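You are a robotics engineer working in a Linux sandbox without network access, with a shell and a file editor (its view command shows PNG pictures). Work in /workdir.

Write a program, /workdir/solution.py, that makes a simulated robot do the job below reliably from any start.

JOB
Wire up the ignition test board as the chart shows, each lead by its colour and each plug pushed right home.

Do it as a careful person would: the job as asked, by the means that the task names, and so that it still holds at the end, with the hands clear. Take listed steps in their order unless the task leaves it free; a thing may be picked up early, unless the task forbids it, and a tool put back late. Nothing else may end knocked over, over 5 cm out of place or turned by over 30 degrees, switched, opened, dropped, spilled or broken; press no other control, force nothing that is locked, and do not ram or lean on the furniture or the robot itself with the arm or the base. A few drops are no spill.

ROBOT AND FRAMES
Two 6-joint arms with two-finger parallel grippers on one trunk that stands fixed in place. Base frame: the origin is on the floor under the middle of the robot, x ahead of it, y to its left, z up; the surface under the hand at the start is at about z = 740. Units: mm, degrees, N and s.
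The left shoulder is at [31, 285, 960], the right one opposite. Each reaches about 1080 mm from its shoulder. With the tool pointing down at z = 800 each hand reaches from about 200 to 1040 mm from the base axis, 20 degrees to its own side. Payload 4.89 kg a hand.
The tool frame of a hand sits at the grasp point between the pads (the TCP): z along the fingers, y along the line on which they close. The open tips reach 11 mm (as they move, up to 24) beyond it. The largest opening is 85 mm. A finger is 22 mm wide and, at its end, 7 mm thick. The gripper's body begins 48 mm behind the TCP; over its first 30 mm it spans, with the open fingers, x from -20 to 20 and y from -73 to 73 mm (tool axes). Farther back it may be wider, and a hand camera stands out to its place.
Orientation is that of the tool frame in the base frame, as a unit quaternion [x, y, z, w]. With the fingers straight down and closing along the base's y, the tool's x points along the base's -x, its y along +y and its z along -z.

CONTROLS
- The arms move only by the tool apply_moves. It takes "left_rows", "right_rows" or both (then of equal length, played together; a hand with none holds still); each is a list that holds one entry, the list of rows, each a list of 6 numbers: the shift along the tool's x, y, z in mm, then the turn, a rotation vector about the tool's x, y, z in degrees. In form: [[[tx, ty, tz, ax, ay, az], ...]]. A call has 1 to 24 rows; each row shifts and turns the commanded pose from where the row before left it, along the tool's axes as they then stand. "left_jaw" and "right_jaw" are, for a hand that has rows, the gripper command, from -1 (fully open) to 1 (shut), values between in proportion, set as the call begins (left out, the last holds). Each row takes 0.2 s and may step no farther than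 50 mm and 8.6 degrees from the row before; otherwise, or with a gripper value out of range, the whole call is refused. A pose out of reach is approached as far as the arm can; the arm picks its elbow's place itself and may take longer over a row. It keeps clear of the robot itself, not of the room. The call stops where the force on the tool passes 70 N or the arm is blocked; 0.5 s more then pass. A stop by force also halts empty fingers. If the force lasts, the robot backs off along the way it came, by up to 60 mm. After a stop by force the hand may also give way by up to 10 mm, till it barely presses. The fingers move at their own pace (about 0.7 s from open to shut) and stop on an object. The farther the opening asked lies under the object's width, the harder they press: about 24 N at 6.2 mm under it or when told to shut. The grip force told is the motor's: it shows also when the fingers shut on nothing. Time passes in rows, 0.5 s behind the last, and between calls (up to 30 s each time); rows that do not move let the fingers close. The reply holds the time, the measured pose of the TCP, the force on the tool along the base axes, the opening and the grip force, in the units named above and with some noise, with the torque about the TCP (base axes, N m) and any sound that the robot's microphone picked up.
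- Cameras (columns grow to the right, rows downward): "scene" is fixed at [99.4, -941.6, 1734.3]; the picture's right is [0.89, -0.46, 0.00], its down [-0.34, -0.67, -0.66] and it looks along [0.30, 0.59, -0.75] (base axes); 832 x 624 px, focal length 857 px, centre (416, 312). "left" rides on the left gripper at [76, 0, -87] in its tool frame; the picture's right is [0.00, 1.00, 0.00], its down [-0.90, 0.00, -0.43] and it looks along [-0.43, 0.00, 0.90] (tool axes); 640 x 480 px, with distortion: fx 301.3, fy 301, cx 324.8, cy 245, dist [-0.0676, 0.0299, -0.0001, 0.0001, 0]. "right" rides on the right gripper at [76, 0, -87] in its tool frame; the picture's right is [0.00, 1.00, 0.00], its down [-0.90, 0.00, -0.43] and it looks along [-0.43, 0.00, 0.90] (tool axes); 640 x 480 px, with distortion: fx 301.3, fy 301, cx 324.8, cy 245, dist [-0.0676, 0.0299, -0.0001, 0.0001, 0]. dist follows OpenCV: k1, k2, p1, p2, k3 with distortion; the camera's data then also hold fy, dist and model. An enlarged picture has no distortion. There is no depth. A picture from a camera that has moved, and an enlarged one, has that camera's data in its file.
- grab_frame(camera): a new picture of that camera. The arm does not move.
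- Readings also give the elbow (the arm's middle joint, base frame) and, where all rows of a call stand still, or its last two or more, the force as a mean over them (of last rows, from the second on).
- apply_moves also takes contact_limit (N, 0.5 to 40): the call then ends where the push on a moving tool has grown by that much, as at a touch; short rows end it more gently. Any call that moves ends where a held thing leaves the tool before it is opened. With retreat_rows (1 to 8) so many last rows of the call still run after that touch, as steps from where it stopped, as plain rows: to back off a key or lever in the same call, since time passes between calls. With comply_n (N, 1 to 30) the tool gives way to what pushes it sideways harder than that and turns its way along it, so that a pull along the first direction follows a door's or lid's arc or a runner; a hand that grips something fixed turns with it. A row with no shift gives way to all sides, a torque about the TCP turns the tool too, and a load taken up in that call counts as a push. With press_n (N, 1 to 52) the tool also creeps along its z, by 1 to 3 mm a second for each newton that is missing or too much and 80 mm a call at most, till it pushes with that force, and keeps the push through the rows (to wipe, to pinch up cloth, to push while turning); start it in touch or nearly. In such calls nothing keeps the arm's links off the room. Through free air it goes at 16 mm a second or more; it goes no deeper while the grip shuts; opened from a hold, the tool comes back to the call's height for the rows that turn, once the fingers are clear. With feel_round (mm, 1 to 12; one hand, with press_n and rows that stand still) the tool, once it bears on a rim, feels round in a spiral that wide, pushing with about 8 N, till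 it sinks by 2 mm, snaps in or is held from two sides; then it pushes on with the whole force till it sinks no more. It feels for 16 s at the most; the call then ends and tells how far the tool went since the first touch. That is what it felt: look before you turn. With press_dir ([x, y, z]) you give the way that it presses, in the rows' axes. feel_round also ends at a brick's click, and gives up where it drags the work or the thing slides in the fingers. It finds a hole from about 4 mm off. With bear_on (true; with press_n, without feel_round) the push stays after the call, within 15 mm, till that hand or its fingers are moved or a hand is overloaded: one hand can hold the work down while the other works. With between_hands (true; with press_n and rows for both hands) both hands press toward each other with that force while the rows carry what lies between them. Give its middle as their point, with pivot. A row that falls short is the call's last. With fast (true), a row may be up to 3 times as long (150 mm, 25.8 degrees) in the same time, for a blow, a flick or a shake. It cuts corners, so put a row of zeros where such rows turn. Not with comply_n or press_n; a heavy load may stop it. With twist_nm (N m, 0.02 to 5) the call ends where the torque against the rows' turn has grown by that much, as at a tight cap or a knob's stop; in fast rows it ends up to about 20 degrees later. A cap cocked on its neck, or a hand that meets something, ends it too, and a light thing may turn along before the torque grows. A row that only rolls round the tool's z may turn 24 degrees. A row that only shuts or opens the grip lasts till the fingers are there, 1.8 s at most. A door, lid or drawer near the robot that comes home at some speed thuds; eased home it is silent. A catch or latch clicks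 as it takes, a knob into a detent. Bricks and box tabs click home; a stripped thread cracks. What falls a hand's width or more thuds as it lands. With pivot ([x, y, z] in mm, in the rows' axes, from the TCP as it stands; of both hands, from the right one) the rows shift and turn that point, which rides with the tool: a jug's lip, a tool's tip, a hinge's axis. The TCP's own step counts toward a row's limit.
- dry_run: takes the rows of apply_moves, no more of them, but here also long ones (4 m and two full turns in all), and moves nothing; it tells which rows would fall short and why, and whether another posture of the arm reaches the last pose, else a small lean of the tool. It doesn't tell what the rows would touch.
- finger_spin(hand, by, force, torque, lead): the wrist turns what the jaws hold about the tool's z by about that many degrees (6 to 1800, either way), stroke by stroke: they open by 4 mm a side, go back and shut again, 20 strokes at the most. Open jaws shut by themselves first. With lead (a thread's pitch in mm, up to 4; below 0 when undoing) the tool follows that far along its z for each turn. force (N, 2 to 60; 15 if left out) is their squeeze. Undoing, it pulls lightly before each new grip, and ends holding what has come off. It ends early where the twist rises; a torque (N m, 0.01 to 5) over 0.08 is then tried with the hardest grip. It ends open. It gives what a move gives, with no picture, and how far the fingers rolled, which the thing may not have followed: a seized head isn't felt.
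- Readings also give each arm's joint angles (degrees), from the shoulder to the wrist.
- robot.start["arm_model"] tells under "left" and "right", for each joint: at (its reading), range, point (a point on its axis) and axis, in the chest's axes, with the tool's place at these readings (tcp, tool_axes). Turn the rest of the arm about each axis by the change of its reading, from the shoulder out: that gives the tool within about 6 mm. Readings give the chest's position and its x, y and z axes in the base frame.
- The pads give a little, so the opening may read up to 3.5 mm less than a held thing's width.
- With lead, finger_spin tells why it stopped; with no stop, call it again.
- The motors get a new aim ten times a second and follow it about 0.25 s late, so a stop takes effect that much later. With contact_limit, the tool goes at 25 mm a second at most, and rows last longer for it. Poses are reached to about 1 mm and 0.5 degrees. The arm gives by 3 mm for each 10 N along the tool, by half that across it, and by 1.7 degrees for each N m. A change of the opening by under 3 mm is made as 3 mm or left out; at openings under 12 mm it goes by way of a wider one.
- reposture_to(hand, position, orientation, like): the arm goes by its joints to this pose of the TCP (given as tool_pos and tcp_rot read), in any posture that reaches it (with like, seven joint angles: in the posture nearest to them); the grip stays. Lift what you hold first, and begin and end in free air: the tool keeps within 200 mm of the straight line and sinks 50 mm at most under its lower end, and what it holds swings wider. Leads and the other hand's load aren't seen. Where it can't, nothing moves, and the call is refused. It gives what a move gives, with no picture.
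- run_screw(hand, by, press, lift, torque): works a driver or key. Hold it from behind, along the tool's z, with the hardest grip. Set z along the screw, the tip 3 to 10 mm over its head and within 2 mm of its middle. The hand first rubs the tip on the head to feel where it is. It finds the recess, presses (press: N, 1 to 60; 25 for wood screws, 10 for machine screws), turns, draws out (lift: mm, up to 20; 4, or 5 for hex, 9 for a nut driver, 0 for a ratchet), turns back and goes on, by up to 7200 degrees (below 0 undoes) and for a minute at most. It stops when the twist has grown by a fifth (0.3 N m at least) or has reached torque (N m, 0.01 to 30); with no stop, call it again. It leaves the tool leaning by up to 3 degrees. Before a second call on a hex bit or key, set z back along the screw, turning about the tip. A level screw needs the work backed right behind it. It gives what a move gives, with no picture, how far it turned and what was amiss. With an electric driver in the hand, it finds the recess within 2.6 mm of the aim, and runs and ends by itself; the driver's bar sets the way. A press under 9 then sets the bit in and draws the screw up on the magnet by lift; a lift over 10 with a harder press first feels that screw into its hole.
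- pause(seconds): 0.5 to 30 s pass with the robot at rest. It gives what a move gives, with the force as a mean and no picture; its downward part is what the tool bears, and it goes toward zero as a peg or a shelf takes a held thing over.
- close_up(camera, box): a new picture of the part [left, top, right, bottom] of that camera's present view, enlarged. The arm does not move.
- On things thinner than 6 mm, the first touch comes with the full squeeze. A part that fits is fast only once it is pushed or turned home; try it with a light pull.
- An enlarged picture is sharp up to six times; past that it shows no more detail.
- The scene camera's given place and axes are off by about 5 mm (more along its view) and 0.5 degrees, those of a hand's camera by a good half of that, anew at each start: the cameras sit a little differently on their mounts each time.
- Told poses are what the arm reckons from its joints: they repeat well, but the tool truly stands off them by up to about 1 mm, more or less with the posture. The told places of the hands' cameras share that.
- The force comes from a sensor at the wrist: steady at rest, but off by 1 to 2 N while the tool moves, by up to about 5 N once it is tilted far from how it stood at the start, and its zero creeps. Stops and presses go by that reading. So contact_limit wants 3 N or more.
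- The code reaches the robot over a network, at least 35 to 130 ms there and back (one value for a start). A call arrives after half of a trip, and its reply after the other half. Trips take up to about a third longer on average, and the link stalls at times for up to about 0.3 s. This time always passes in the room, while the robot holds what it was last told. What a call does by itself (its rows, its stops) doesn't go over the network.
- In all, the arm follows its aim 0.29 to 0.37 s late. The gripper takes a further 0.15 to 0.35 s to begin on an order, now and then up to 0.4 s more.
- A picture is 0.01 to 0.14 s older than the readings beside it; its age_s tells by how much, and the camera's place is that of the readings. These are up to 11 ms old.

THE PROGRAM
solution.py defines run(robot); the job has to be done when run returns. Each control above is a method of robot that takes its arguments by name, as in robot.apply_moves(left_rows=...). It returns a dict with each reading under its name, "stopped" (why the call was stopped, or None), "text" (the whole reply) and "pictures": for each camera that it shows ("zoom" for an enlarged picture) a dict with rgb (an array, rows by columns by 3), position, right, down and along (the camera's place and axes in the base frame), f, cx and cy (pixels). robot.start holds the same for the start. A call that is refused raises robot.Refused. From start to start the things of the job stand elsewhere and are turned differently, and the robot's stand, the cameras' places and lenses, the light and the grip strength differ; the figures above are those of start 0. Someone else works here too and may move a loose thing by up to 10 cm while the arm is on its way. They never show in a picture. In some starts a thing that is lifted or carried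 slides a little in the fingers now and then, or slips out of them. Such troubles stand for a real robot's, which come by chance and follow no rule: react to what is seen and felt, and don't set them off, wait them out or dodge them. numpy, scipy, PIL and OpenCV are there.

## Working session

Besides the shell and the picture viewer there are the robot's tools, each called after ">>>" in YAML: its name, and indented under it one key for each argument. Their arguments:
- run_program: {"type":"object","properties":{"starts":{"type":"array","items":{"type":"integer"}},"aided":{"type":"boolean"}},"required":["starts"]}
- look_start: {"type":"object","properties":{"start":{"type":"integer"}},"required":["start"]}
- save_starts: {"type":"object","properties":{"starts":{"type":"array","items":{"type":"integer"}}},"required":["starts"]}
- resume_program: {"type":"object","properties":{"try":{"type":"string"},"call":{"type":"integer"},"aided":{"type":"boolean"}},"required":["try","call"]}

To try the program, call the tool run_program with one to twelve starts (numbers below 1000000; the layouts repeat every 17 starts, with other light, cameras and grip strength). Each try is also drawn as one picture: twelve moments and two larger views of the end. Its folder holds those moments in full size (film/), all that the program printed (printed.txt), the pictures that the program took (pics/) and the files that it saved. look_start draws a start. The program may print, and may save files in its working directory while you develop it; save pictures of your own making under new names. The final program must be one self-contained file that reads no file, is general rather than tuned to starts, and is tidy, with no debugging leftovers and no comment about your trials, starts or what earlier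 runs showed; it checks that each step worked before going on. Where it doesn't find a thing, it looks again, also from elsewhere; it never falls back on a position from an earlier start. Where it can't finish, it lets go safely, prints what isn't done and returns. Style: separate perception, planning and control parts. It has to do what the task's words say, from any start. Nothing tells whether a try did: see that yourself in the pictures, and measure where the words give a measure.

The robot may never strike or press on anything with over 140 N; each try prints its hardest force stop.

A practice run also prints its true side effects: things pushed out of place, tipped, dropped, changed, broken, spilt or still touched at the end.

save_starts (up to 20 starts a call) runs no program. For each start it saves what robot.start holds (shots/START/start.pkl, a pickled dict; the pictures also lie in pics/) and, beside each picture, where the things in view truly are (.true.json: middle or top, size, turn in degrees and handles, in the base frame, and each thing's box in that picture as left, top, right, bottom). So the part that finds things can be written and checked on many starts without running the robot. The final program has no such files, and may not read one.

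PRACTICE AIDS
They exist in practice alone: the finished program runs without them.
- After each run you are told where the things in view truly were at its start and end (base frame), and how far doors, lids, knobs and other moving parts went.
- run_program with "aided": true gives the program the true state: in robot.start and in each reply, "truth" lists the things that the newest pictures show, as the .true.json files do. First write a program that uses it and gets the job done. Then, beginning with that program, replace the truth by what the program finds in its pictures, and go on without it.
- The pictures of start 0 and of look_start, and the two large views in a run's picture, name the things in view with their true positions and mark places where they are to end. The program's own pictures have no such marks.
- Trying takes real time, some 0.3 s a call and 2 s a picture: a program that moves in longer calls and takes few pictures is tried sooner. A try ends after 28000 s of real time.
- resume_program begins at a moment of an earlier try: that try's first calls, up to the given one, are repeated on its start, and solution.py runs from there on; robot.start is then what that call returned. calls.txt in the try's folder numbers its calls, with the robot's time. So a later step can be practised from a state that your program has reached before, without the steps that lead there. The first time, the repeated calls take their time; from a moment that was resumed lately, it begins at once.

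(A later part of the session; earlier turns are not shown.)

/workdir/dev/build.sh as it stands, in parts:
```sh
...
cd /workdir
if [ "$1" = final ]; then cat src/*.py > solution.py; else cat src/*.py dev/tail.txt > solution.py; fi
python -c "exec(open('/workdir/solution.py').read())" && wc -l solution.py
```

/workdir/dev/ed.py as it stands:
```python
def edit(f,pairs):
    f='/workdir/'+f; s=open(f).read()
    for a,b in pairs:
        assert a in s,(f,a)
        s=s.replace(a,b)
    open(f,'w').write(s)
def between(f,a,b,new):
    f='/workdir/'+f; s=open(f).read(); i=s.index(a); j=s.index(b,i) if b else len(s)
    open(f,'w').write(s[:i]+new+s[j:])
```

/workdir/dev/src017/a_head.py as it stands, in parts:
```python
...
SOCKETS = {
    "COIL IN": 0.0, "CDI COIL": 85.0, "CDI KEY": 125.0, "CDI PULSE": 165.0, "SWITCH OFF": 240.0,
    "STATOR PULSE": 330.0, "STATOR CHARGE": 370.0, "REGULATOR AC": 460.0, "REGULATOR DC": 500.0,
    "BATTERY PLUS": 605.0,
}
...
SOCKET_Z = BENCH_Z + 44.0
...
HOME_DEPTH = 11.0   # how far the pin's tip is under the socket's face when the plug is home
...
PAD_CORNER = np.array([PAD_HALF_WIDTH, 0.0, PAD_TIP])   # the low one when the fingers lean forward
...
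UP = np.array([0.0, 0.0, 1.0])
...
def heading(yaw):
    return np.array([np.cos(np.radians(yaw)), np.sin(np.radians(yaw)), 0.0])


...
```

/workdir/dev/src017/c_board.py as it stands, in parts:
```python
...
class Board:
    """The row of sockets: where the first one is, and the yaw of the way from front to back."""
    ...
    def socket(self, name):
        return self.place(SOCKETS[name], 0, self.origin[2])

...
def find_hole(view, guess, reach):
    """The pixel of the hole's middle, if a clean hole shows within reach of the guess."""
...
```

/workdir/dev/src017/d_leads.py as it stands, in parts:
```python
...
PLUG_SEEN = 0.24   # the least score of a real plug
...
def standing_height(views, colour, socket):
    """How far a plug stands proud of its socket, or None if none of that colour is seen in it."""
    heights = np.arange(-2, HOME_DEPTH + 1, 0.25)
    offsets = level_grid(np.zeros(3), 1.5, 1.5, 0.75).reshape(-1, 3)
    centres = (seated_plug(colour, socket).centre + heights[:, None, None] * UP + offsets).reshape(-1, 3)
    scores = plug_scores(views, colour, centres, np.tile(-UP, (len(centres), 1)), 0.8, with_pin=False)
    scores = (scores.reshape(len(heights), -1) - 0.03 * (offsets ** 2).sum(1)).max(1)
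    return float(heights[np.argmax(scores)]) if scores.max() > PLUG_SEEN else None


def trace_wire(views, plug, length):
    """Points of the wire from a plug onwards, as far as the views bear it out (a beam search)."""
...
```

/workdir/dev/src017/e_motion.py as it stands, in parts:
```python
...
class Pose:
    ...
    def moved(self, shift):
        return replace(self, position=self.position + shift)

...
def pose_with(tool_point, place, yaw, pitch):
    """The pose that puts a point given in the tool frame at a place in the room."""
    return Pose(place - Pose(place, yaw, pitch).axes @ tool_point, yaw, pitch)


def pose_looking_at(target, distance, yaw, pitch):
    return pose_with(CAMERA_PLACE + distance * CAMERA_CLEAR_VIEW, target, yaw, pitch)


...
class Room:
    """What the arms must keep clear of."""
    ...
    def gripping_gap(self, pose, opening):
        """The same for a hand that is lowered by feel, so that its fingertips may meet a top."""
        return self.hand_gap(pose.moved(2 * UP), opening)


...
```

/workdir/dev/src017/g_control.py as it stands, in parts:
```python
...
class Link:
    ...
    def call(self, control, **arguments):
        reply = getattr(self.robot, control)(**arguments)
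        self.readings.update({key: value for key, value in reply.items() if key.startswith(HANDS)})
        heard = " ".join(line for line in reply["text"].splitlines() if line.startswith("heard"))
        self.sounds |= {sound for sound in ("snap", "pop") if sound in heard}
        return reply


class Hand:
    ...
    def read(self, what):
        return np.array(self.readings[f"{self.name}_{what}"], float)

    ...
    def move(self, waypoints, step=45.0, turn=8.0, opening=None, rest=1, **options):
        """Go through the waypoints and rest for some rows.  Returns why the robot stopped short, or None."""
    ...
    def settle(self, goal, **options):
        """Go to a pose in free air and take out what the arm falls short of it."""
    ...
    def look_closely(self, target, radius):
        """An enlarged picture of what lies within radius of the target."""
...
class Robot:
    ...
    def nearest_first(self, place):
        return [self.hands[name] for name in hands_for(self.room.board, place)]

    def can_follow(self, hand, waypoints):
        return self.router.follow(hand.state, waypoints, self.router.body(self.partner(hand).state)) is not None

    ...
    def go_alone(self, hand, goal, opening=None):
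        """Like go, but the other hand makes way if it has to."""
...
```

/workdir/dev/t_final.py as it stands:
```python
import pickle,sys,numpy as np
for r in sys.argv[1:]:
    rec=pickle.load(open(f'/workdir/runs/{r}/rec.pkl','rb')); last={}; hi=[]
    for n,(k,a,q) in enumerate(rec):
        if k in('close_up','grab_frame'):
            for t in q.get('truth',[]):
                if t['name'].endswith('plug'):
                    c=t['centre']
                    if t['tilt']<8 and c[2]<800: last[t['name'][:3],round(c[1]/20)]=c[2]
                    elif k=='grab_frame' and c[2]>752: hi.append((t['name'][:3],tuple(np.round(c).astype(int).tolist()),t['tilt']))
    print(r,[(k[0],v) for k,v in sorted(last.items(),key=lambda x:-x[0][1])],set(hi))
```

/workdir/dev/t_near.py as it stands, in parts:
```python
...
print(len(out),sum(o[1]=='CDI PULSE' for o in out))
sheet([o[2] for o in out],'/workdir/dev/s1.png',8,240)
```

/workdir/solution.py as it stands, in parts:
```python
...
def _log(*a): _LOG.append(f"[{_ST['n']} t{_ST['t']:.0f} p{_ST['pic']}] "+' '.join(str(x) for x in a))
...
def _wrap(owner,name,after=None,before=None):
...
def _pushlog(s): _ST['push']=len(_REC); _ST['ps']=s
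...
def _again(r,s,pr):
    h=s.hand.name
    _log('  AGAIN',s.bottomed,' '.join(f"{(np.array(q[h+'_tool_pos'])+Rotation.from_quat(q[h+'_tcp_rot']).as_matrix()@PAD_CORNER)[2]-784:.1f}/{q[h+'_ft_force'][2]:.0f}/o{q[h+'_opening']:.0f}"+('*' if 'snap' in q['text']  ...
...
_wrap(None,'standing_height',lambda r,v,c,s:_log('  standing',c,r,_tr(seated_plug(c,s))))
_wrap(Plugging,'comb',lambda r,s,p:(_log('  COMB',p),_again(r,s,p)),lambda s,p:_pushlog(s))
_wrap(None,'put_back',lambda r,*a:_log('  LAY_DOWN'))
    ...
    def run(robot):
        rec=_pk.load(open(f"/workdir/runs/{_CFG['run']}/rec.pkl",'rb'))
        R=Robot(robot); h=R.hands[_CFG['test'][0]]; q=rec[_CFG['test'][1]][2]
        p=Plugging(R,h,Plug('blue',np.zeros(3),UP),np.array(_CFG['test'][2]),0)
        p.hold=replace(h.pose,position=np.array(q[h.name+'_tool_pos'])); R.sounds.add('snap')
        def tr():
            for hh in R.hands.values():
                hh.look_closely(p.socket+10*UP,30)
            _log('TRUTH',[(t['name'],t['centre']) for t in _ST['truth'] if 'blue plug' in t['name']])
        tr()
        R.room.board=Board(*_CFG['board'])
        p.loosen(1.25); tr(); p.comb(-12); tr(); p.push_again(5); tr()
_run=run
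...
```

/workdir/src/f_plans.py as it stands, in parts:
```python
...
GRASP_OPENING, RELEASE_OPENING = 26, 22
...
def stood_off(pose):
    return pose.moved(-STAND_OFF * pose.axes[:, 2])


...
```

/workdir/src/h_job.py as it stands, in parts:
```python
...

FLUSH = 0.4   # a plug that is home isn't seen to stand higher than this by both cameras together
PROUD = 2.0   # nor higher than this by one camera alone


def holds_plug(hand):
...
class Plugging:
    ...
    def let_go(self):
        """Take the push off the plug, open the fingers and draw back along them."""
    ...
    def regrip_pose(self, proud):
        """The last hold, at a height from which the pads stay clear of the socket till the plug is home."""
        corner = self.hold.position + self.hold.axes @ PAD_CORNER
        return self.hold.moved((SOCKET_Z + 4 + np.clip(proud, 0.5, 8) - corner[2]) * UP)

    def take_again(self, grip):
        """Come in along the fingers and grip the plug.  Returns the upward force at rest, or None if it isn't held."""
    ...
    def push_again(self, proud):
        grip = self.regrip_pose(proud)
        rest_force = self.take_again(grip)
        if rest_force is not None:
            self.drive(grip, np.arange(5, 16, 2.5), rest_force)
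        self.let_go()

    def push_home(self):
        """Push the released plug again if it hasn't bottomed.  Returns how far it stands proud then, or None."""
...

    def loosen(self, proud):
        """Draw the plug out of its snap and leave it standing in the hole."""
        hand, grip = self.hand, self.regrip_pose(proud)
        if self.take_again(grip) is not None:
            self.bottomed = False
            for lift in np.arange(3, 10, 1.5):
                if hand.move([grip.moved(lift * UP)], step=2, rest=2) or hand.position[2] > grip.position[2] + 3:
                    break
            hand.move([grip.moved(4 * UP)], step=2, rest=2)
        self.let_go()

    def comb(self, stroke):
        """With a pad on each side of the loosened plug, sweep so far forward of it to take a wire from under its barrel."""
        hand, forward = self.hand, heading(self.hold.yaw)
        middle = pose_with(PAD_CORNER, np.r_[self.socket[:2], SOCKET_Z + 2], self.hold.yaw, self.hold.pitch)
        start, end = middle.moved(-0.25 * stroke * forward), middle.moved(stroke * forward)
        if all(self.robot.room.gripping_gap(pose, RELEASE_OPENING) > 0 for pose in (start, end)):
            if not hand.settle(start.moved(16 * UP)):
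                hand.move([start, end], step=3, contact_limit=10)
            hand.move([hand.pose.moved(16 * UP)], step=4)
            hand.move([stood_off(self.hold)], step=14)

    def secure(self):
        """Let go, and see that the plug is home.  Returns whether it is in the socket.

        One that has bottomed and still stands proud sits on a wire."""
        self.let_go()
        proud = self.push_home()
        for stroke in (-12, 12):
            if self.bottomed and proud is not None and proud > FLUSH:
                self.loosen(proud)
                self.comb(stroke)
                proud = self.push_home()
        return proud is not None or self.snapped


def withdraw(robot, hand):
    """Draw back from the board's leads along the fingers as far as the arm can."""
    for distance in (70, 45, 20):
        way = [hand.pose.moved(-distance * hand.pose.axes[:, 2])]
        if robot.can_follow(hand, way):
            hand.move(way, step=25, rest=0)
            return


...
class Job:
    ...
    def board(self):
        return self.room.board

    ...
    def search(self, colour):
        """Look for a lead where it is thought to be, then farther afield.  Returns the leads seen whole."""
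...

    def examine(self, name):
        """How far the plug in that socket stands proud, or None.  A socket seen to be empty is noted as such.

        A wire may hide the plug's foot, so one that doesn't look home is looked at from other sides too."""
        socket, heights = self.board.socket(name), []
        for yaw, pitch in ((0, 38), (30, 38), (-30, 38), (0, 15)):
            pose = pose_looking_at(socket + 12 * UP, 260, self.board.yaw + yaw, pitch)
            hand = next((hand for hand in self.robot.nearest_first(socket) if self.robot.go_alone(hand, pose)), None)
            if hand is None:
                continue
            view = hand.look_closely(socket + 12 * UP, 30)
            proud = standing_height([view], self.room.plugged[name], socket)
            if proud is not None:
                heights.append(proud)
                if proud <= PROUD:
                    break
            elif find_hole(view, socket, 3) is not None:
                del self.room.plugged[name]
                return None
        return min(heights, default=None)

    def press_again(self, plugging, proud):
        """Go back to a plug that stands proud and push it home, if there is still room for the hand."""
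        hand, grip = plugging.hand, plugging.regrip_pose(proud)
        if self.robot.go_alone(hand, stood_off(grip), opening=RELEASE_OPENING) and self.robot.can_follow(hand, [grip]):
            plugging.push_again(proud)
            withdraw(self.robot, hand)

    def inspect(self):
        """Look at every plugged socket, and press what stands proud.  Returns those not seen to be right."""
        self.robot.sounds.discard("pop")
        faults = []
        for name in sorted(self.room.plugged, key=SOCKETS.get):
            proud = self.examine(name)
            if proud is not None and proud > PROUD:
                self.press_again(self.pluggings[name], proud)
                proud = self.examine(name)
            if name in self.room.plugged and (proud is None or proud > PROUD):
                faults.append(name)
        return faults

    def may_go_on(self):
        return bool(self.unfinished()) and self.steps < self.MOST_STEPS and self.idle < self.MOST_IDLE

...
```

```bash
cd /workdir && python - <<'EOF'
import re,glob,collections,numpy as np
one=collections.defaultdict(list); two=collections.defaultdict(list)
for f in sorted(glob.glob('runs/01[3-7]*/log.txt')+glob.glob('runs/020*/log.txt')):
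    L=open(f).read().splitlines(); pp=None; intr=False
    for l in L:
        if 'TRANSFER ->' in l: intr=False
        elif 'TRANSFER' in l: intr=True
        m=re.search(r'standing (\w+) ([-\d.]+|None)\s+err\[\s*([-\d.]+)\s+([-\d.]+)\s+([-\d.]+)\s*\]',l)
        if m and np.hypot(float(m[3]),float(m[4]))<6:
            (two if intr else one)[-round(float(m[5]))].append((None if m[2]=='None' else float(m[2]),m[1],f[5:16]))
for name,d in (('two',two),('one',one)):
    for k in sorted(d):
        c=collections.Counter(v[0] for v in d[k]); print(name,k,len(d[k]),sorted(c.items(),key=lambda x:(x[0] is None,x[0] or 0)))
print([v for v in one[0] if v[0] is None or v[0]>0.8]); print(one[1])
EOF
awk -F'[][ ]' '$2>=327 && $2<=395' runs/020_start38/log.txt | grep -v "nogo\|held\|track\|watch" | cut -c1-200; python dev/t_final.py 020_start38
```

```text
two -2 20 [(-1.25, 1), (-1.0, 5), (-0.75, 9), (-0.5, 4), (-0.25, 1)]
two -1 109 [(-1.5, 1), (-1.25, 7), (-1.0, 14), (-0.75, 51), (-0.5, 32), (-0.25, 4)]
two 0 307 [(-1.5, 8), (-1.25, 21), (-1.0, 68), (-0.75, 140), (-0.5, 66), (-0.25, 3), (0.0, 1)]
two 1 84 [(-1.25, 6), (-1.0, 17), (-0.75, 41), (-0.5, 14), (-0.25, 4), (0.0, 1), (0.75, 1)]
two 2 6 [(-1.25, 1), (-1.0, 1), (0.25, 1), (1.25, 1), (1.5, 1), (1.75, 1)]
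two 3 11 [(0.0, 1), (1.25, 1), (2.0, 1), (2.25, 3), (2.5, 4), (None, 1)]
two 4 5 [(2.5, 2), (2.75, 2), (3.25, 1)]
two 5 18 [(3.75, 1), (4.0, 1), (4.25, 1), (4.5, 4), (4.75, 9), (5.0, 2)]
two 6 59 [(4.5, 3), (4.75, 12), (5.0, 20), (5.25, 9), (5.5, 12), (6.0, 2), (6.5, 1)]
two 7 2 [(5.75, 1), (6.0, 1)]
two 10 1 [(11.25, 1)]
one -2 20 [(-2.0, 3), (-1.5, 1), (-1.25, 5), (-1.0, 6), (-0.75, 2), (-0.5, 3)]
one -1 109 [(-1.75, 1), (-1.5, 6), (-1.25, 15), (-1.0, 19), (-0.75, 20), (-0.5, 22), (-0.25, 11), (0.0, 12), (0.25, 3)]
one 0 292 [(-1.75, 1), (-1.5, 2), (-1.25, 11), (-1.0, 25), (-0.75, 38), (-0.5, 33), (-0.25, 63), (0.0, 46), (0.25, 40), (0.5, 16), (0.75, 10), (1.0, 3), (1.25, 3), (1.5, 1)]
one 1 94 [(-2.0, 1), (-1.0, 1), (-0.75, 5), (-0.5, 6), (-0.25, 6), (0.0, 8), (0.25, 21), (0.5, 17), (0.75, 15), (1.0, 5), (1.25, 2), (1.5, 1), (1.75, 1), (2.25, 1), (2.75, 1), (None, 3)]
one 2 8 [(0.5, 1), (1.5, 2), (2.0, 1), (None, 4)]
one 3 7 [(1.5, 1), (2.25, 1), (3.0, 1), (3.5, 2), (3.75, 1), (4.0, 1)]
one 4 4 [(2.75, 1), (3.75, 2), (4.25, 1)]
one 5 42 [(3.0, 1), (3.25, 1), (3.5, 2), (4.0, 1), (4.25, 4), (4.5, 5), (4.75, 7), (5.0, 2), (5.25, 5), (5.5, 4), (5.75, 4), (6.0, 2), (6.5, 2), (7.0, 2)]
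one 6 83 [(-2.0, 1), (4.0, 1), (4.25, 1), (4.5, 2), (4.75, 6), (5.0, 5), (5.25, 6), (5.5, 3), (5.75, 11), (6.0, 10), (6.25, 8), (6.5, 5), (6.75, 2), (7.0, 3), (7.25, 1), (7.5, 4), (7.75, 1), (8.0, 2), (8.25, 2), (8.5, 2), (8.75, 1), (9.0, 1), (9.5, 2), (9.75, 2), (10.0, 1)]
[(1.5, 'yellow', '015_start44'), (1.25, 'yellow', '015_start44'), (1.25, 'red', '015_start44'), (1.0, 'yellow', '016_start50'), (1.0, 'yellow', '017_start39'), (1.25, 'yellow', '017_start50'), (1.0, 'yellow', '020_start34')]
[(0.75, 'yellow', '015_start35'), (0.75, 'yellow', '015_start35'), (-0.25, 'black', '015_start35'), (0.5, 'blue', '015_start35'), (0.75, 'black', '015_start35'), (0.5, 'blue', '015_start35'), (0.25, 'green', '015_start35'), (0.25, 'green', '015_start35'), (0.5, 'red', '015_start35'), (1.0, 'red', '015_start35'), (0.75, 'yellow', '015_start36'), (0.5, 'yellow', '015_start36'), (-0.5, 'black', '015_start36'), (0.5, 'blue', '015_start36'), (0.25, 'black', '015_start36'), (0.0, 'blue', '015_start36'), (0.0, 'green', '015_start36'), (0.0, 'green', '015_start36'), (0.25, 'red', '015_start36'), (1.0, 'red', '015_start36'), (0.25, 'yellow', '015_start38'), (0.25, 'yellow', '015_start38'), (0.75, 'blue', '015_start38'), (0.5, 'black', '015_start38'), (0.75, 'blue', '015_start38'), (0.5, 'green', '015_start38'), (0.5, 'green', '015_start38'), (0.5, 'red', '015_start38'), (-0.75, 'red', '015_start38'), (1.0, 'yellow', '015_start39'), (0.25, 'yellow', '015_start39'), (-0.75, 'black', '015_start39'), (0.25, 'blue', '015_start39'), (-0.25, 'black', '015_start39'), (0.25, 'blue', '015_start39'), (0.0, 'green', '015_start39'), (0.25, 'green', '015_start39'), (0.25, 'red', '015_start39'), (1.25, 'red', '015_start39'), (1.75, 'red', '015_start39'), (0.5, 'green', '016_start38'), (0.5, 'green', '016_start38'),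 (0.25, 'red', '016_start38'), (-0.5, 'red', '016_start38'), (0.0, 'yellow', '016_start38'), (0.25, 'yellow', '016_start38'), (None, 'black', '016_start38'), (None, 'black', '016_start38'), (None, 'black', '016_start38'), (-2.0, 'black', '016_start38'), (0.75, 'blue', '016_start38'), (2.25, 'black', '016_start38'), (2.75, 'black', '016_start38'), (0.75, 'blue', '016_start38'), (0.25, 'green', '016_start38'), (0.75, 'green', '016_start38'), (0.5, 'red', '016_start38'), (-1.0, 'red', '016_start38'), (1.25, 'yellow', '016_start39'), (0.5, 'yellow', '016_start39'), (0.0, 'yellow', '016_start39'), (-0.75, 'black', '016_start39'), (0.25, 'blue', '016_start39'), (-0.25, 'black', '016_start39'), (0.25, 'blue', '016_start39'), (0.0, 'green', '016_start39'), (0.5, 'green', '016_start39'), (0.25, 'red', '016_start39'), (0.75, 'red', '016_start39'), (0.5, 'yellow', '016_start45'), (0.5, 'yellow', '016_start45'), (-0.5, 'black', '016_start45'), (-0.5, 'blue', '016_start45'), (-0.75, 'black', '016_start45'), (0.0, 'blue', '016_start45'), (-0.25, 'green', '016_start45'), (-0.25, 'green', '016_start45'), (-0.25, 'red', '016_start45'), (0.25, 'red', '016_start45'), (0.25, 'yellow', '016_start49'), (-0.75, 'yellow', '016_start49'), (-0.5, 'black', '016_start49'), (0.75, 'blue', '016_start49'), (0.75, 'black', '016_start49'), (0.75, 'blue', '016_start49'), (0.25, 'green', '016_start49'), (0.25, 'green', '016_start49'), (0.5, 'red', '016_start49'), (1.0, 'red', '016_start49'), (1.5, 'yellow', '017_start41'), (-0.5, 'red', '020_start47'), (0.75, 'red', '020_start47'), (1.0, 'yellow', '020_start47'), (0.75, 'red', '020_start47')]
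[327 t522 p91]   standing red None  err[47.9 -6.9 41. ] truetilt-14
[327 t522 p91] INSPECT []
[333 t529 p94]   old  yellow [ 353.7 -227.1    6.1] yaw-109 tilt0 s0.59 w41 | yellow [  57.7 -144.1    7.1] yaw83 tilt-5 s0.57 w41
[333 t529 p94]   ends black [ 298.6 -124.7    6.9] yaw-88 tilt-4 s0.43 w40 | black [587.1  -6.4  97.1] yaw-93 tilt0 s0.37 w41 216>red
[333 t529 p94]   old  blue [ -81.  -250.6    6.5] yaw95 tilt-1 s0.70 w41 | blue [ 226.2 -225.3    6.2] yaw-85 tilt1 s0.61 w41
[333 t529 p94]   ends red [593.9 -52.2   7.5] yaw-43 tilt-7 s0.39 w41 172<bla
[340 t540 p98]   ends yellow [ 352.4 -226.8    6.1] yaw-110 tilt-0 s0.54 w41 | yellow [  55.8 -143.7    6.2] yaw84 tilt-1 s0.52 w41
[340 t540 p98]   ends black [  -4.9 -109.9    6.1] yaw89 tilt0 s0.47 w41 | black [ 301.1 -124.9    6.3] yaw-92 tilt1 s0.45 w41
[340 t540 p98]   ends blue [ -79.9 -250.4    7.2] yaw94 tilt-4 s0.66 w41 | blue [ 226.6 -225.1    6.3] yaw-85 tilt0 s0.64 w41
[340 t540 p98]   ends red [590.1 -53.   11.2] yaw-37 tilt-18 s0.53 w41
[340 t540 p98] SHIFT red [572.5 -76.6 -20.3] open 16 to [ 602.1 -134.7  -17.3] yaw-33>-138 cost0.61
[351 t565 p99]   stepped {'green': 0, 'red': 1} 45
[357 t572 p102]   old  yellow [ 352.4 -226.8    6.1] yaw-110 tilt-0 s0.54 w41 | yellow [  55.8 -143.7    6.2] yaw84 tilt-1 s0.52 w41
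[357 t572 p102]   old  black [  -4.9 -109.9    6.1] yaw89 tilt0 s0.47 w41 | black [ 301.1 -124.9    6.3] yaw-92 tilt1 s0.45 w41
[357 t572 p102]   old  blue [ -79.9 -250.4    7.2] yaw94 tilt-4 s0.66 w41 | blue [ 226.6 -225.1    6.3] yaw-85 tilt0 s0.64 w41
[357 t572 p102]   ends red [580.4 -49.7   7.1] yaw-54 tilt-3 s0.43 w41
[357 t572 p102] SHIFT red [557.  -69.  -20.3] open 16 to [ 591.5 -134.3  -17.3] yaw-38>-129 cost0.59
[368 t597 p103]   stepped {'green': 0, 'red': 2} 48
[369 t602 p103]   TXT heard: thud
[374 t607 p106]   old  yellow [ 352.4 -226.8    6.1] yaw-110 tilt-0 s0.54 w41 | yellow [  55.8 -143.7    6.2] yaw84 tilt-1 s0.52 w41
[374 t607 p106]   old  black [  -4.9 -109.9    6.1] yaw89 tilt0 s0.47 w41 | black [ 301.1 -124.9    6.3] yaw-92 tilt1 s0.45 w41
[374 t607 p106]   old  blue [ -79.9 -250.4    7.2] yaw94 tilt-4 s0.66 w41 | blue [ 226.6 -225.1    6.3] yaw-85 tilt0 s0.64 w41
[374 t607 p106]   ends red [622.5 -42.8   9.4] yaw-94 tilt-17 s0.39 w41
[375 t607 p107] SHIFT red [578.5 -55.5 -20.3] open 16 to [ 583.6 -133.7  -17.3] yaw-17>-65 cost0.60
[385 t632 p107]   stepped {'green': 0, 'red': 3} 51
[391 t639 p110]   ends yellow [ 351.9 -227.     6.1] yaw-109 tilt-0 s0.57 w41 | yellow [  55.4 -143.8    6.1] yaw84 tilt0 s0.52 w41
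[391 t639 p110]   ends black [  -5.2 -110.     6.1] yaw89 tilt0 s0.47 w41 | black [ 300.4 -124.9    6.1] yaw-92 tilt0 s0.46 w41
[391 t639 p110]   ends blue [ -80.7 -250.5    6.3] yaw94 tilt-1 s0.67 w41 | blue [ 226.4 -225.1    6.3] yaw-85 tilt1 s0.65 w41
[391 t639 p110]   old  red [622.5 -42.8   9.4] yaw-94 tilt-17 s0.39 w41
[393 t639 p112] TRANSFER black [  -5.2 -110.     6.1] yaw89 tilt0 s0.47 CDI KEY c0.48 left 45 0
020_start38 [('yel', 791.0), ('yel', 791.0), ('bla', 791.0), ('blu', 791.0), ('bla', 791.0), ('blu', 791.0), ('gre', 791.0), ('gre', 791.0), ('red', 793.0), ('red', 791.0)] set()
```

```bash
cd /workdir && cat src/*.py > /tmp/sol.py && cd /tmp && python - <<'EOF'
from sol import *
room=Room(np.array([[31,285,960],[31,-285,960.]])); room.board=Board(np.array([481,250,784.]),0)
for name,nb in (('CDI PULSE',['CDI KEY']),('CDI KEY',['CDI PULSE','CDI COIL']),('BATTERY PLUS',[]),('SWITCH OFF',[]),('REGULATOR AC',['REGULATOR DC'])):
    room.plugged={n:'x' for n in nb}; s=room.board.socket(name)
    for yaw,pitch in ((0,45),(15,45),(30,45),(0,38),(0,52)):
        out=[]
        for op in (22,18):
            m=pose_with(PAD_CORNER,s+2*UP,yaw,pitch)
            out.append([round(room.gripping_gap(m.moved(d*heading(yaw)),op),1) for d in (-12,-10.6,-3,0,3,8,12)])
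        print(name,yaw,pitch,*[[float(x) for x in o] for o in out])
EOF
```

```text
CDI PULSE 0 45 [6.1, 6.1, 3.4, 0.9, -1.3, -5.6, -9.6] [6.0, 6.0, 4.4, 2.1, -0.7, -5.6, -8.0]
CDI PULSE 15 45 [6.1, 6.1, 6.1, 6.1, 6.1, 2.0, -0.9] [6.0, 6.0, 6.0, 6.0, 6.0, 3.1, -0.6]
CDI PULSE 30 45 [6.1, 6.1, 6.1, 6.1, 6.1, 6.1, 4.4] [6.0, 6.0, 6.0, 6.0, 6.0, 6.0, 6.0]
CDI PULSE 0 38 [6.1, 6.1, -0.3, -2.5, -5.5, -8.1, -8.1] [6.0, 6.0, 0.4, -2.6, -5.5, -7.8, -7.8]
CDI PULSE 0 52 [6.0, 6.0, 6.0, 4.6, 2.0, -1.6, -4.8] [5.9, 5.9, 5.9, 5.5, 3.1, -0.9, -4.9]
CDI KEY 0 45 [6.1, 6.1, 3.4, 0.9, -1.3, -5.6, -9.6] [6.0, 6.0, 4.4, 2.1, -0.7, -5.6, -8.0]
CDI KEY 15 45 [2.8, 1.4, -5.0, -7.2, -9.9, -9.9, -12.0] [3.3, 2.1, -4.0, -6.9, -9.8, -9.3, -10.1]
CDI KEY 30 45 [-7.0, -8.2, -9.9, -11.3, -13.9, -11.8, -8.3] [-6.1, -7.4, -10.1, -10.4, -13.0, -11.8, -9.3]
CDI KEY 0 38 [6.1, 6.1, -0.3, -2.5, -5.5, -8.1, -8.1] [6.0, 6.0, 0.4, -2.6, -5.5, -7.8, -7.8]
CDI KEY 0 52 [6.0, 6.0, 6.0, 4.6, 2.0, -1.6, -4.8] [5.9, 5.9, 5.9, 5.5, 3.1, -0.9, -4.9]
BATTERY PLUS 0 45 [6.1, 6.1, 4.6, 1.6, -1.4, -6.4, -10.4] [6.0, 6.0, 4.4, 1.4, -1.6, -6.6, -10.6]
BATTERY PLUS 15 45 [6.1, 6.1, 0.9, -2.0, -4.9, -9.7, -13.6] [6.0, 6.0, 1.3, -1.6, -4.5, -9.4, -13.2]
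BATTERY PLUS 30 45 [5.7, 4.5, -2.1, -4.7, -7.3, -11.6, -14.0] [6.0, 5.4, -1.2, -3.8, -6.4, -10.7, -14.1]
BATTERY PLUS 0 38 [6.1, 6.1, 2.7, -0.3, -3.3, -8.3, -12.3] [6.0, 6.0, 2.5, -0.5, -3.5, -8.5, -12.5]
BATTERY PLUS 0 52 [6.0, 6.0, 6.0, 3.6, 0.6, -4.4, -8.4] [5.9, 5.9, 5.9, 3.4, 0.4, -4.6, -8.6]
SWITCH OFF 0 45 [6.1, 6.1, 6.1, 6.1, 6.1, 5.0, 2.8] [6.0, 6.0, 6.0, 6.0, 6.0, 4.7, 2.6]
SWITCH OFF 15 45 [6.1, 6.1, 6.1, 6.1, 5.9, 3.2, -0.3] [6.0, 6.0, 6.0, 6.0, 6.0, 3.3, -0.1]
SWITCH OFF 30 45 [6.1, 6.1, 6.1, 5.7, 4.1, 0.5, -1.8] [6.0, 6.0, 6.0, 6.0, 4.5, 1.2, -1.6]
SWITCH OFF 0 38 [6.1, 6.1, 6.1, 6.1, 6.1, 3.7, 2.1] [6.0, 6.0, 6.0, 6.0, 6.0, 3.5, 1.9]
SWITCH OFF 0 52 [6.0, 6.0, 6.0, 6.0, 6.0, 6.0, 3.5] [5.9, 5.9, 5.9, 5.9, 5.9, 5.9, 3.3]
REGULATOR AC 0 45 [6.1, 6.1, 3.4, 0.9, -1.3, -5.6, -9.6] [6.0, 6.0, 4.4, 2.1, -0.7, -5.6, -8.0]
REGULATOR AC 15 45 [2.8, 1.4, -5.0, -7.2, -9.9, -9.9, -12.0] [3.3, 2.1, -4.0, -6.9, -9.8, -9.3, -10.1]
REGULATOR AC 30 45 [-7.0, -8.2, -9.9, -11.3, -13.9, -11.8, -8.3] [-6.1, -7.4, -10.1, -10.4, -13.0, -11.8, -9.3]
REGULATOR AC 0 38 [6.1, 6.1, -0.3, -2.5, -5.5, -8.1, -8.1] [6.0, 6.0, 0.4, -2.6, -5.5, -7.8, -7.8]
REGULATOR AC 0 52 [6.0, 6.0, 6.0, 4.6, 2.0, -1.6, -4.8] [5.9, 5.9, 5.9, 5.5, 3.1, -0.9, -4.9]
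```

```bash
cd /workdir && cat > /tmp/e4.py <<'EOF'
import sys; sys.path.insert(0,'/workdir/dev')
from ed import *
f='src/h_job.py'
edit(f,[
("""FLUSH = 0.4   # a plug that is home isn't seen to stand higher than this by both cameras together
PROUD = 2.0   # nor higher than this by one camera alone
""","""FLUSH = 0.4   # a plug that is home isn't seen to stand higher than this by both cameras together
PROUD = 1.2   # nor higher than this by one camera alone
LOOSE = 9.0   # one that stands higher than this only leans in the hole's mouth
"""),
])
between(f,"    def loosen(self, proud):","def withdraw(robot, hand):",'''    def loosen(self, proud):
        """Draw the plug out of its snap and leave it standing in the hole."""
        hand, grip = self.hand, self.regrip_pose(proud)
        if self.take_again(grip) is not None:
            self.bottomed = False
            for lift in np.arange(3, 10, 1.5):
                if hand.move([grip.moved(lift * UP)], step=2, rest=2) or hand.position[2] > grip.position[2] + 3:
                    break
            if hand.position[2] > grip.position[2] + 5:
                hand.move([grip.moved(-4 * UP)], step=0.6, contact_limit=4)
        self.let_go()

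    def comb(self):
        """With a pad on each side of the loosened plug, draw a wire out from under its barrel."""
        hand, forward = self.hand, heading(self.hold.yaw)
        beside = pose_with(PAD_CORNER, np.r_[self.socket[:2], SOCKET_Z + 2], self.hold.yaw, self.hold.pitch)
        for start in (beside.moved(past * forward) for past in (3, 0, -3)):
            if self.robot.room.gripping_gap(start, RELEASE_OPENING) > -2:
                if not hand.settle(start.moved(16 * UP)):
                    hand.move([start, beside.moved(-12 * forward)], step=3, contact_limit=10)
                hand.move([hand.pose.moved(16 * UP), stood_off(self.hold)], step=6)
                return

    def secure(self):
        """Let go, and see that the plug is home.  Returns whether it is in the socket.

        One that has bottomed and still stands proud sits on a wire."""
        self.let_go()
        proud = self.push_home()
        if self.bottomed and proud is not None and proud > FLUSH:
            self.loosen(proud)
            self.comb()
            proud = self.push_home()
        return self.snapped if proud is None else proud < LOOSE


''')
between(f,"    def examine(self, name):","    def may_go_on(self):",'''    def examine(self, name):
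        """How far the plug in that socket stands proud, or None.  A socket that has lost its plug is noted as empty.

        A wire may hide the plug's foot, so one that doesn't look home is looked at from other sides too."""
        socket, heights = self.board.socket(name), []
        for yaw, pitch in ((0, 38), (30, 38), (-30, 38), (0, 15)):
            pose = pose_looking_at(socket + 12 * UP, 260, self.board.yaw + yaw, pitch)
            hand = next((hand for hand in self.robot.nearest_first(socket) if self.robot.go_alone(hand, pose)), None)
            if hand is None:
                continue
            view = hand.look_closely(socket + 12 * UP, 30)
            proud = standing_height([view], self.room.plugged[name], socket)
            if proud is not None:
                heights.append(proud)
                if np.median(heights) <= PROUD:
                    break
            elif find_hole(view, socket, 3) is not None:
                heights = [np.inf]
                break
        proud = float(np.median(heights)) if heights else None
        if heights and proud > LOOSE:
            del self.room.plugged[name]
            return None
        return proud

    def press_again(self, plugging, proud):
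        """Go back to a plug that stands proud and push it home, if there is still room for the hand."""
        hand, grip = plugging.hand, plugging.regrip_pose(proud)
        if self.robot.go_alone(hand, stood_off(grip), opening=RELEASE_OPENING) and self.robot.can_follow(hand, [grip]):
            self.robot.sounds.discard("snap")
            plugging.push_again(proud)
            withdraw(self.robot, hand)

    def inspect(self):
        """Look at every plugged socket, and press what stands proud.  Returns those not seen to be right."""
        self.robot.sounds.discard("pop")
        faults = []
        for name in sorted(self.room.plugged, key=SOCKETS.get):
            proud = self.examine(name)
            for _ in range(2):
                if proud is not None and proud > PROUD:
                    self.press_again(self.pluggings[name], proud)
                    proud = self.examine(name)
            if name in self.room.plugged and (proud is None or proud > PROUD):
                faults.append(name)
        return faults

''')
edit('src/d_leads.py',[("""    heights = np.arange(-2, HOME_DEPTH + 1, 0.25)
""","""    heights = np.arange(-2.5, HOME_DEPTH + 1, 0.25)
"""),("if scores.max() > PLUG_SEEN else None\n\n\ndef trace_wire","if scores.max() > max(PLUG_SEEN, scores[0]) else None\n\n\ndef trace_wire")])
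edit('src/g_control.py',[("""        self.sounds |= {sound for sound in ("snap", "pop") if sound in heard}
""","""        if "pop" in heard:
            self.sounds.discard("snap")
        self.sounds |= {sound for sound in ("snap", "pop") if sound in heard}
""")])
f='dev/tail.txt'
edit(f,[("_wrap(Plugging,'comb',lambda r,s,p:(_log('  COMB',p),_again(r,s,p)),lambda s,p:_pushlog(s))","_wrap(Plugging,'comb',lambda r,s:(_log('  COMB'),_again(r,s,0)),_pushlog)"),("p.comb(-12)","p.comb()")])
EOF
python /tmp/e4.py; echo "{'weak':['again','loosen1','regrip','loosen1','late']}" > dev/cfg.txt; dev/build.sh
```

```text
2220 solution.py
```

>>> run_program:
  starts: [34,38,39,47,44,35]
  aided: true

```text
start 34: the program ran to its end; ended at 1250 s after 928 calls; force stops 0; side effects: none; picture: runs/021_start34/film.png
truly, at the start (base frame, mm): yellow lead middle [470.0, 137.0, 742.0]; yellow plug middle [470.0, 298.0, 746.0], turned 180.0 degrees; yellow plug middle [469.0, -22.0, 746.0], turned 180.0 degrees; black lead middle [412.0, 112.0, 742.0]; black plug middle [420.0, 271.0, 746.0], turned 177.0 degrees; black plug middle [404.0, -48.0, 746.0], turned 177.0 degrees; blue lead middle [359.0, 60.0, 742.0]; blue plug middle [378.0, 218.0, 746.0], turned 173.0 degrees; blue plug middle [340.0, -99.0, 746.0], turned 173.0 degrees; green lead middle [447.0, -297.0, 742.0]; green plug middle [466.0, -138.0, 746.0], turned 173.0 degrees; green plug middle [428.0, -456.0, 746.0], turned 173.0 degrees; red lead middle [396.0, -298.0, 742.0]; red plug middle [416.0, -139.0, 746.0], turned 173.0 degrees; red plug middle [375.0, -456.0, 746.0], turned 173.0 degrees; wiring chart middle [818.0, -119.0, 873.0], turned -94.0 degrees
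truly, at the end (base frame, mm): yellow lead middle [608.0, 202.0, 873.0]; yellow plug middle [581.0, 250.0, 791.0], turned -14.0 degrees; yellow plug middle [581.0, 165.0, 791.0], turned 170.0 degrees; black lead middle [582.0, 96.0, 812.0]; black plug middle [613.0, -11.0, 767.0], turned 39.0 degrees; black plug middle [581.0, 125.0, 791.0], turned 169.0 degrees; blue lead middle [581.0, 22.0, 815.0]; blue plug middle [581.0, -80.0, 791.0], turned 47.0 degrees; blue plug middle [581.0, 85.0, 791.0], turned 177.0 degrees; green lead middle [567.0, -200.0, 819.0]; green plug middle [581.0, -210.0, 791.0], turned -12.0 degrees; green plug middle [581.0, -120.0, 791.0], turned 167.0 degrees; red lead middle [585.0, -267.0, 826.0]; red plug middle [581.0, -355.0, 791.0], turned 14.0 degrees; red plug middle [581.0, -250.0, 791.0], turned -168.0 degrees; scrap tray middle [545.0, 625.0, 754.0], turned -90.0 degrees
Not done: no black plug in SWITCH OFF
[928 t1250 p306] cpu 95 MB 431 T 10 S 0 P 19

start 38: the program ran to its end; ended at 1140 s after 726 calls; force stops 0; side effects: none; picture: runs/021_start38/film.png
truly, at the start (base frame, mm): yellow lead middle [303.0, 44.0, 742.0]; yellow plug middle [338.0, 201.0, 746.0], turned -6.0 degrees; yellow plug middle [252.0, -108.0, 746.0], turned 161.0 degrees; black lead middle [363.0, 102.0, 742.0]; black plug middle [371.0, 261.0, 746.0], turned 179.0 degrees; black plug middle [355.0, -58.0, 746.0], turned 177.0 degrees; blue lead middle [242.0, 178.0, 742.0]; blue plug middle [229.0, 337.0, 746.0], turned -175.0 degrees; blue plug middle [256.0, 18.0, 746.0], turned -175.0 degrees; green lead middle [288.0, -204.0, 742.0]; green plug middle [305.0, -45.0, 746.0], turned 174.0 degrees; green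 plug middle [271.0, -363.0, 746.0], turned 174.0 degrees; red lead middle [348.0, -267.0, 742.0]; red plug middle [389.0, -112.0, 746.0], turned 165.0 degrees; red plug middle [307.0, -421.0, 746.0], turned 165.0 degrees; wiring chart middle [722.0, -20.0, 873.0], turned -91.0 degrees
truly, at the end (base frame, mm): yellow lead middle [466.0, 172.0, 817.0]; yellow plug middle [481.0, 165.0, 791.0], turned 8.0 degrees; yellow plug middle [481.0, 250.0, 791.0], turned 172.0 degrees; black lead middle [502.0, 48.0, 868.0]; black plug middle [481.0, 125.0, 791.0], turned 1.0 degrees; black plug middle [481.0, 10.0, 791.0], turned 160.0 degrees; blue lead middle [514.0, -8.0, 844.0]; blue plug middle [481.0, 85.0, 791.0], turned 31.0 degrees; blue plug middle [481.0, -80.0, 791.0], turned -166.0 degrees; green lead middle [491.0, -162.0, 880.0]; green plug middle [481.0, -120.0, 791.0], turned -6.0 degrees; green plug middle [481.0, -210.0, 791.0], turned -122.0 degrees; red lead middle [494.0, -326.0, 870.0]; red plug middle [481.0, -250.0, 791.0], turned -14.0 degrees; red plug middle [481.0, -355.0, 791.0], turned 165.0 degrees; scrap tray middle [445.0, 625.0, 754.0], turned -90.0 degrees
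All five leads are plugged in as the chart shows.
[726 t1140 p196] cpu 60 MB 392 T 10 S 3 P 18

start 39: the program ran to its end; ended at 1121 s after 740 calls; force stops 0; side effects: none; picture: runs/021_start39/film.png
truly, at the start (base frame, mm): yellow lead middle [372.0, 202.0, 742.0]; yellow plug middle [357.0, 361.0, 746.0], turned -175.0 degrees; yellow plug middle [385.0, 44.0, 746.0], turned -176.0 degrees; black lead middle [391.0, 253.0, 744.0]; black plug middle [411.0, 411.0, 746.0], turned -2.0 degrees; black plug middle [325.0, 113.0, 746.0], turned 144.0 degrees; blue lead middle [312.0, 269.0, 742.0]; blue plug middle [348.0, 425.0, 746.0], turned 167.0 degrees; blue plug middle [276.0, 113.0, 746.0], turned 167.0 degrees; green lead middle [300.0, -145.0, 743.0]; green plug middle [341.0, 11.0, 746.0], turned -12.0 degrees; green plug middle [269.0, -302.0, 746.0], turned 179.0 degrees; red lead middle [290.0, -180.0, 742.0]; red plug middle [262.0, -25.0, 746.0], turned -172.0 degrees; red plug middle [313.0, -335.0, 746.0], turned -1.0 degrees; wiring chart middle [757.0, -44.0, 873.0], turned -90.0 degrees
truly, at the end (base frame, mm): yellow lead middle [508.0, 259.0, 874.0]; yellow plug middle [481.0, 300.0, 791.0], turned 15.0 degrees; yellow plug middle [481.0, 215.0, 791.0], turned -172.0 degrees; black lead middle [510.0, 108.0, 868.0]; black plug middle [481.0, 175.0, 791.0], turned 14.0 degrees; black plug middle [481.0, 60.0, 791.0], turned -133.0 degrees; blue lead middle [498.0, 39.0, 862.0]; blue plug middle [481.0, 135.0, 791.0], turned 0.0 degrees; blue plug middle [481.0, -30.0, 791.0], turned -164.0 degrees; green lead middle [510.0, -116.0, 873.0]; green plug middle [481.0, -70.0, 791.0], turned 13.0 degrees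; green plug middle [481.0, -160.0, 791.0], turned 166.0 degrees; red lead middle [478.0, -219.0, 829.0]; red plug middle [481.0, -305.0, 791.0], turned 10.0 degrees; red plug middle [481.0, -200.0, 791.0], turned 173.0 degrees; scrap tray middle [445.0, 675.0, 754.0], turned -90.0 degrees
All five leads are plugged in as the chart shows.
[740 t1121 p202] cpu 49 MB 387 T 10 S 0 P 18

start 47: the program ran to its end; ended at 1053 s after 727 calls; force stops 0; side effects: none; picture: runs/021_start47/film.png
truly, at the start (base frame, mm): yellow lead middle [352.0, 101.0, 742.0]; yellow plug middle [375.0, 259.0, 746.0], turned -9.0 degrees; yellow plug middle [328.0, -57.0, 746.0], turned 172.0 degrees; black lead middle [334.0, 242.0, 744.0]; black plug middle [370.0, 397.0, 746.0], turned -14.0 degrees; black plug middle [297.0, 87.0, 746.0], turned 166.0 degrees; blue lead middle [307.0, 179.0, 742.0]; blue plug middle [270.0, 329.0, 746.0], turned 5.0 degrees; blue plug middle [350.0, 30.0, 749.0], turned 175.0 degrees; green lead middle [378.0, -157.0, 742.0]; green plug middle [387.0, 3.0, 746.0], turned 177.0 degrees; green plug middle [369.0, -316.0, 746.0], turned 177.0 degrees; red lead middle [318.0, -300.0, 742.0]; red plug middle [341.0, -142.0, 746.0], turned 172.0 degrees; red plug middle [295.0, -458.0, 746.0], turned 172.0 degrees; wiring chart middle [754.0, -63.0, 873.0], turned -98.0 degrees
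truly, at the end (base frame, mm): yellow lead middle [461.0, 230.0, 810.0]; yellow plug middle [481.0, 215.0, 791.0], turned -60.0 degrees; yellow plug middle [481.0, 300.0, 791.0], turned -139.0 degrees; black lead middle [514.0, 99.0, 860.0]; black plug middle [481.0, 175.0, 791.0], turned 14.0 degrees; black plug middle [481.0, 60.0, 791.0], turned 178.0 degrees; blue lead middle [470.0, 73.0, 832.0]; blue plug middle [481.0, -30.0, 791.0], turned 47.0 degrees; blue plug middle [481.0, 135.0, 791.0], turned 165.0 degrees; green lead middle [474.0, -154.0, 827.0]; green plug middle [481.0, -160.0, 791.0], turned -3.0 degrees; green plug middle [481.0, -70.0, 791.0], turned -167.0 degrees; red lead middle [484.0, -219.0, 838.0]; red plug middle [481.0, -305.0, 791.0], turned -16.0 degrees; red plug middle [481.0, -200.0, 791.0], turned -124.0 degrees; scrap tray middle [445.0, 675.0, 754.0], turned -90.0 degrees
All five leads are plugged in as the chart shows.
[727 t1053 p196] cpu 52 MB 397 T 10 S 2 P 18

start 44: the program ran to its end; ended at 1435 s after 956 calls; force stops 0; side effects: none; picture: runs/021_start44/film.png
truly, at the start (base frame, mm): yellow lead middle [384.0, 238.0, 743.0]; yellow plug middle [400.0, 382.0, 746.0], turned 152.0 degrees; yellow plug middle [394.0, 87.0, 746.0], turned -11.0 degrees; black lead middle [370.0, 290.0, 743.0]; black plug middle [369.0, 449.0, 746.0], turned -2.0 degrees; black plug middle [367.0, 132.0, 746.0], turned 177.0 degrees; blue lead middle [347.0, 77.0, 742.0]; blue plug middle [356.0, 236.0, 746.0], turned 178.0 degrees; blue plug middle [338.0, -83.0, 746.0], turned 177.0 degrees; green lead middle [301.0, -159.0, 744.0]; green plug middle [232.0, -16.0, 746.0], turned 25.0 degrees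; green plug middle [370.0, -303.0, 746.0], turned -153.0 degrees; red lead middle [359.0, -322.0, 742.0]; red plug middle [352.0, -162.0, 746.0], turned 2.0 degrees; red plug middle [364.0, -481.0, 746.0], turned -178.0 degrees; wiring chart middle [743.0, 39.0, 873.0], turned -87.0 degrees
truly, at the end (base frame, mm): yellow lead middle [523.0, 266.0, 855.0]; yellow plug middle [481.0, 300.0, 791.0], turned 92.0 degrees; yellow plug middle [481.0, 215.0, 791.0], turned -175.0 degrees; black lead middle [501.0, 100.0, 871.0]; black plug middle [481.0, 60.0, 791.0], turned -158.0 degrees; blue lead middle [481.0, 73.0, 834.0]; blue plug middle [481.0, -30.0, 791.0], turned -14.0 degrees; blue plug middle [481.0, 135.0, 791.0], turned -173.0 degrees; green lead middle [486.0, -150.0, 816.0]; green plug middle [481.0, -160.0, 791.0], turned 16.0 degrees; green plug middle [481.0, -70.0, 791.0], turned -146.0 degrees; red lead middle [463.0, -253.0, 870.0]; red plug middle [481.0, -305.0, 791.0], turned -61.0 degrees; red plug middle [481.0, -200.0, 791.0], turned -109.0 degrees; scrap tray middle [445.0, 675.0, 754.0], turned -90.0 degrees; base gasket middle [320.0, -708.0, 760.0], turned -90.0 degrees
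All five leads are plugged in as the chart shows.
[956 t1435 p255] cpu 72 MB 406 T 12 S 6 P 22

start 35: the program ran to its end; ended at 1619 s after 1144 calls; force stops 1, the hardest at 70 N; side effects: none; picture: runs/021_start35/film.png
truly, at the start (base frame, mm): yellow lead middle [378.0, 235.0, 743.0]; yellow plug middle [395.0, 394.0, 746.0], turned 174.0 degrees; yellow plug middle [365.0, 77.0, 746.0], turned -5.0 degrees; black lead middle [367.0, 292.0, 743.0]; black plug middle [379.0, 451.0, 746.0], turned -4.0 degrees; black plug middle [356.0, 133.0, 746.0], turned 180.0 degrees; blue lead middle [345.0, 173.0, 742.0]; blue plug middle [371.0, 331.0, 746.0], turned -10.0 degrees; blue plug middle [319.0, 15.0, 746.0], turned 171.0 degrees; green lead middle [399.0, -175.0, 742.0]; green plug middle [392.0, -15.0, 746.0], turned -177.0 degrees; green plug middle [407.0, -334.0, 746.0], turned -177.0 degrees; red lead middle [305.0, -132.0, 742.0]; red plug middle [265.0, 23.0, 746.0], turned -166.0 degrees; red plug middle [344.0, -287.0, 746.0], turned -166.0 degrees; wiring chart middle [726.0, 98.0, 873.0], turned -86.0 degrees
truly, at the end (base frame, mm): yellow lead middle [464.0, 235.0, 807.0]; yellow plug middle [481.0, 215.0, 791.0], turned 14.0 degrees; yellow plug middle [481.0, 300.0, 791.0], turned -78.0 degrees; black lead middle [498.0, 111.0, 822.0]; black plug middle [481.0, 175.0, 791.0], turned 147.0 degrees; black plug middle [482.0, 60.0, 801.0], turned 111.0 degrees; blue lead middle [479.0, 72.0, 836.0]; blue plug middle [481.0, -30.0, 791.0], turned 11.0 degrees; blue plug middle [481.0, 135.0, 791.0], turned 178.0 degrees; green lead middle [477.0, -77.0, 831.0]; green plug middle [481.0, -160.0, 791.0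], turned 20.0 degrees; green plug middle [481.0, -70.0, 791.0], turned 177.0 degrees; red lead middle [485.0, -223.0, 819.0]; red plug middle [481.0, -305.0, 791.0], turned -46.0 degrees; red plug middle [481.0, -200.0, 791.0], turned 169.0 degrees; scrap tray middle [445.0, 675.0, 754.0], turned -90.0 degrees
Not done: no black plug in SWITCH OFF
[1144 t1619 p376] cpu 117 MB 414 T 12 S 6 P 21
```

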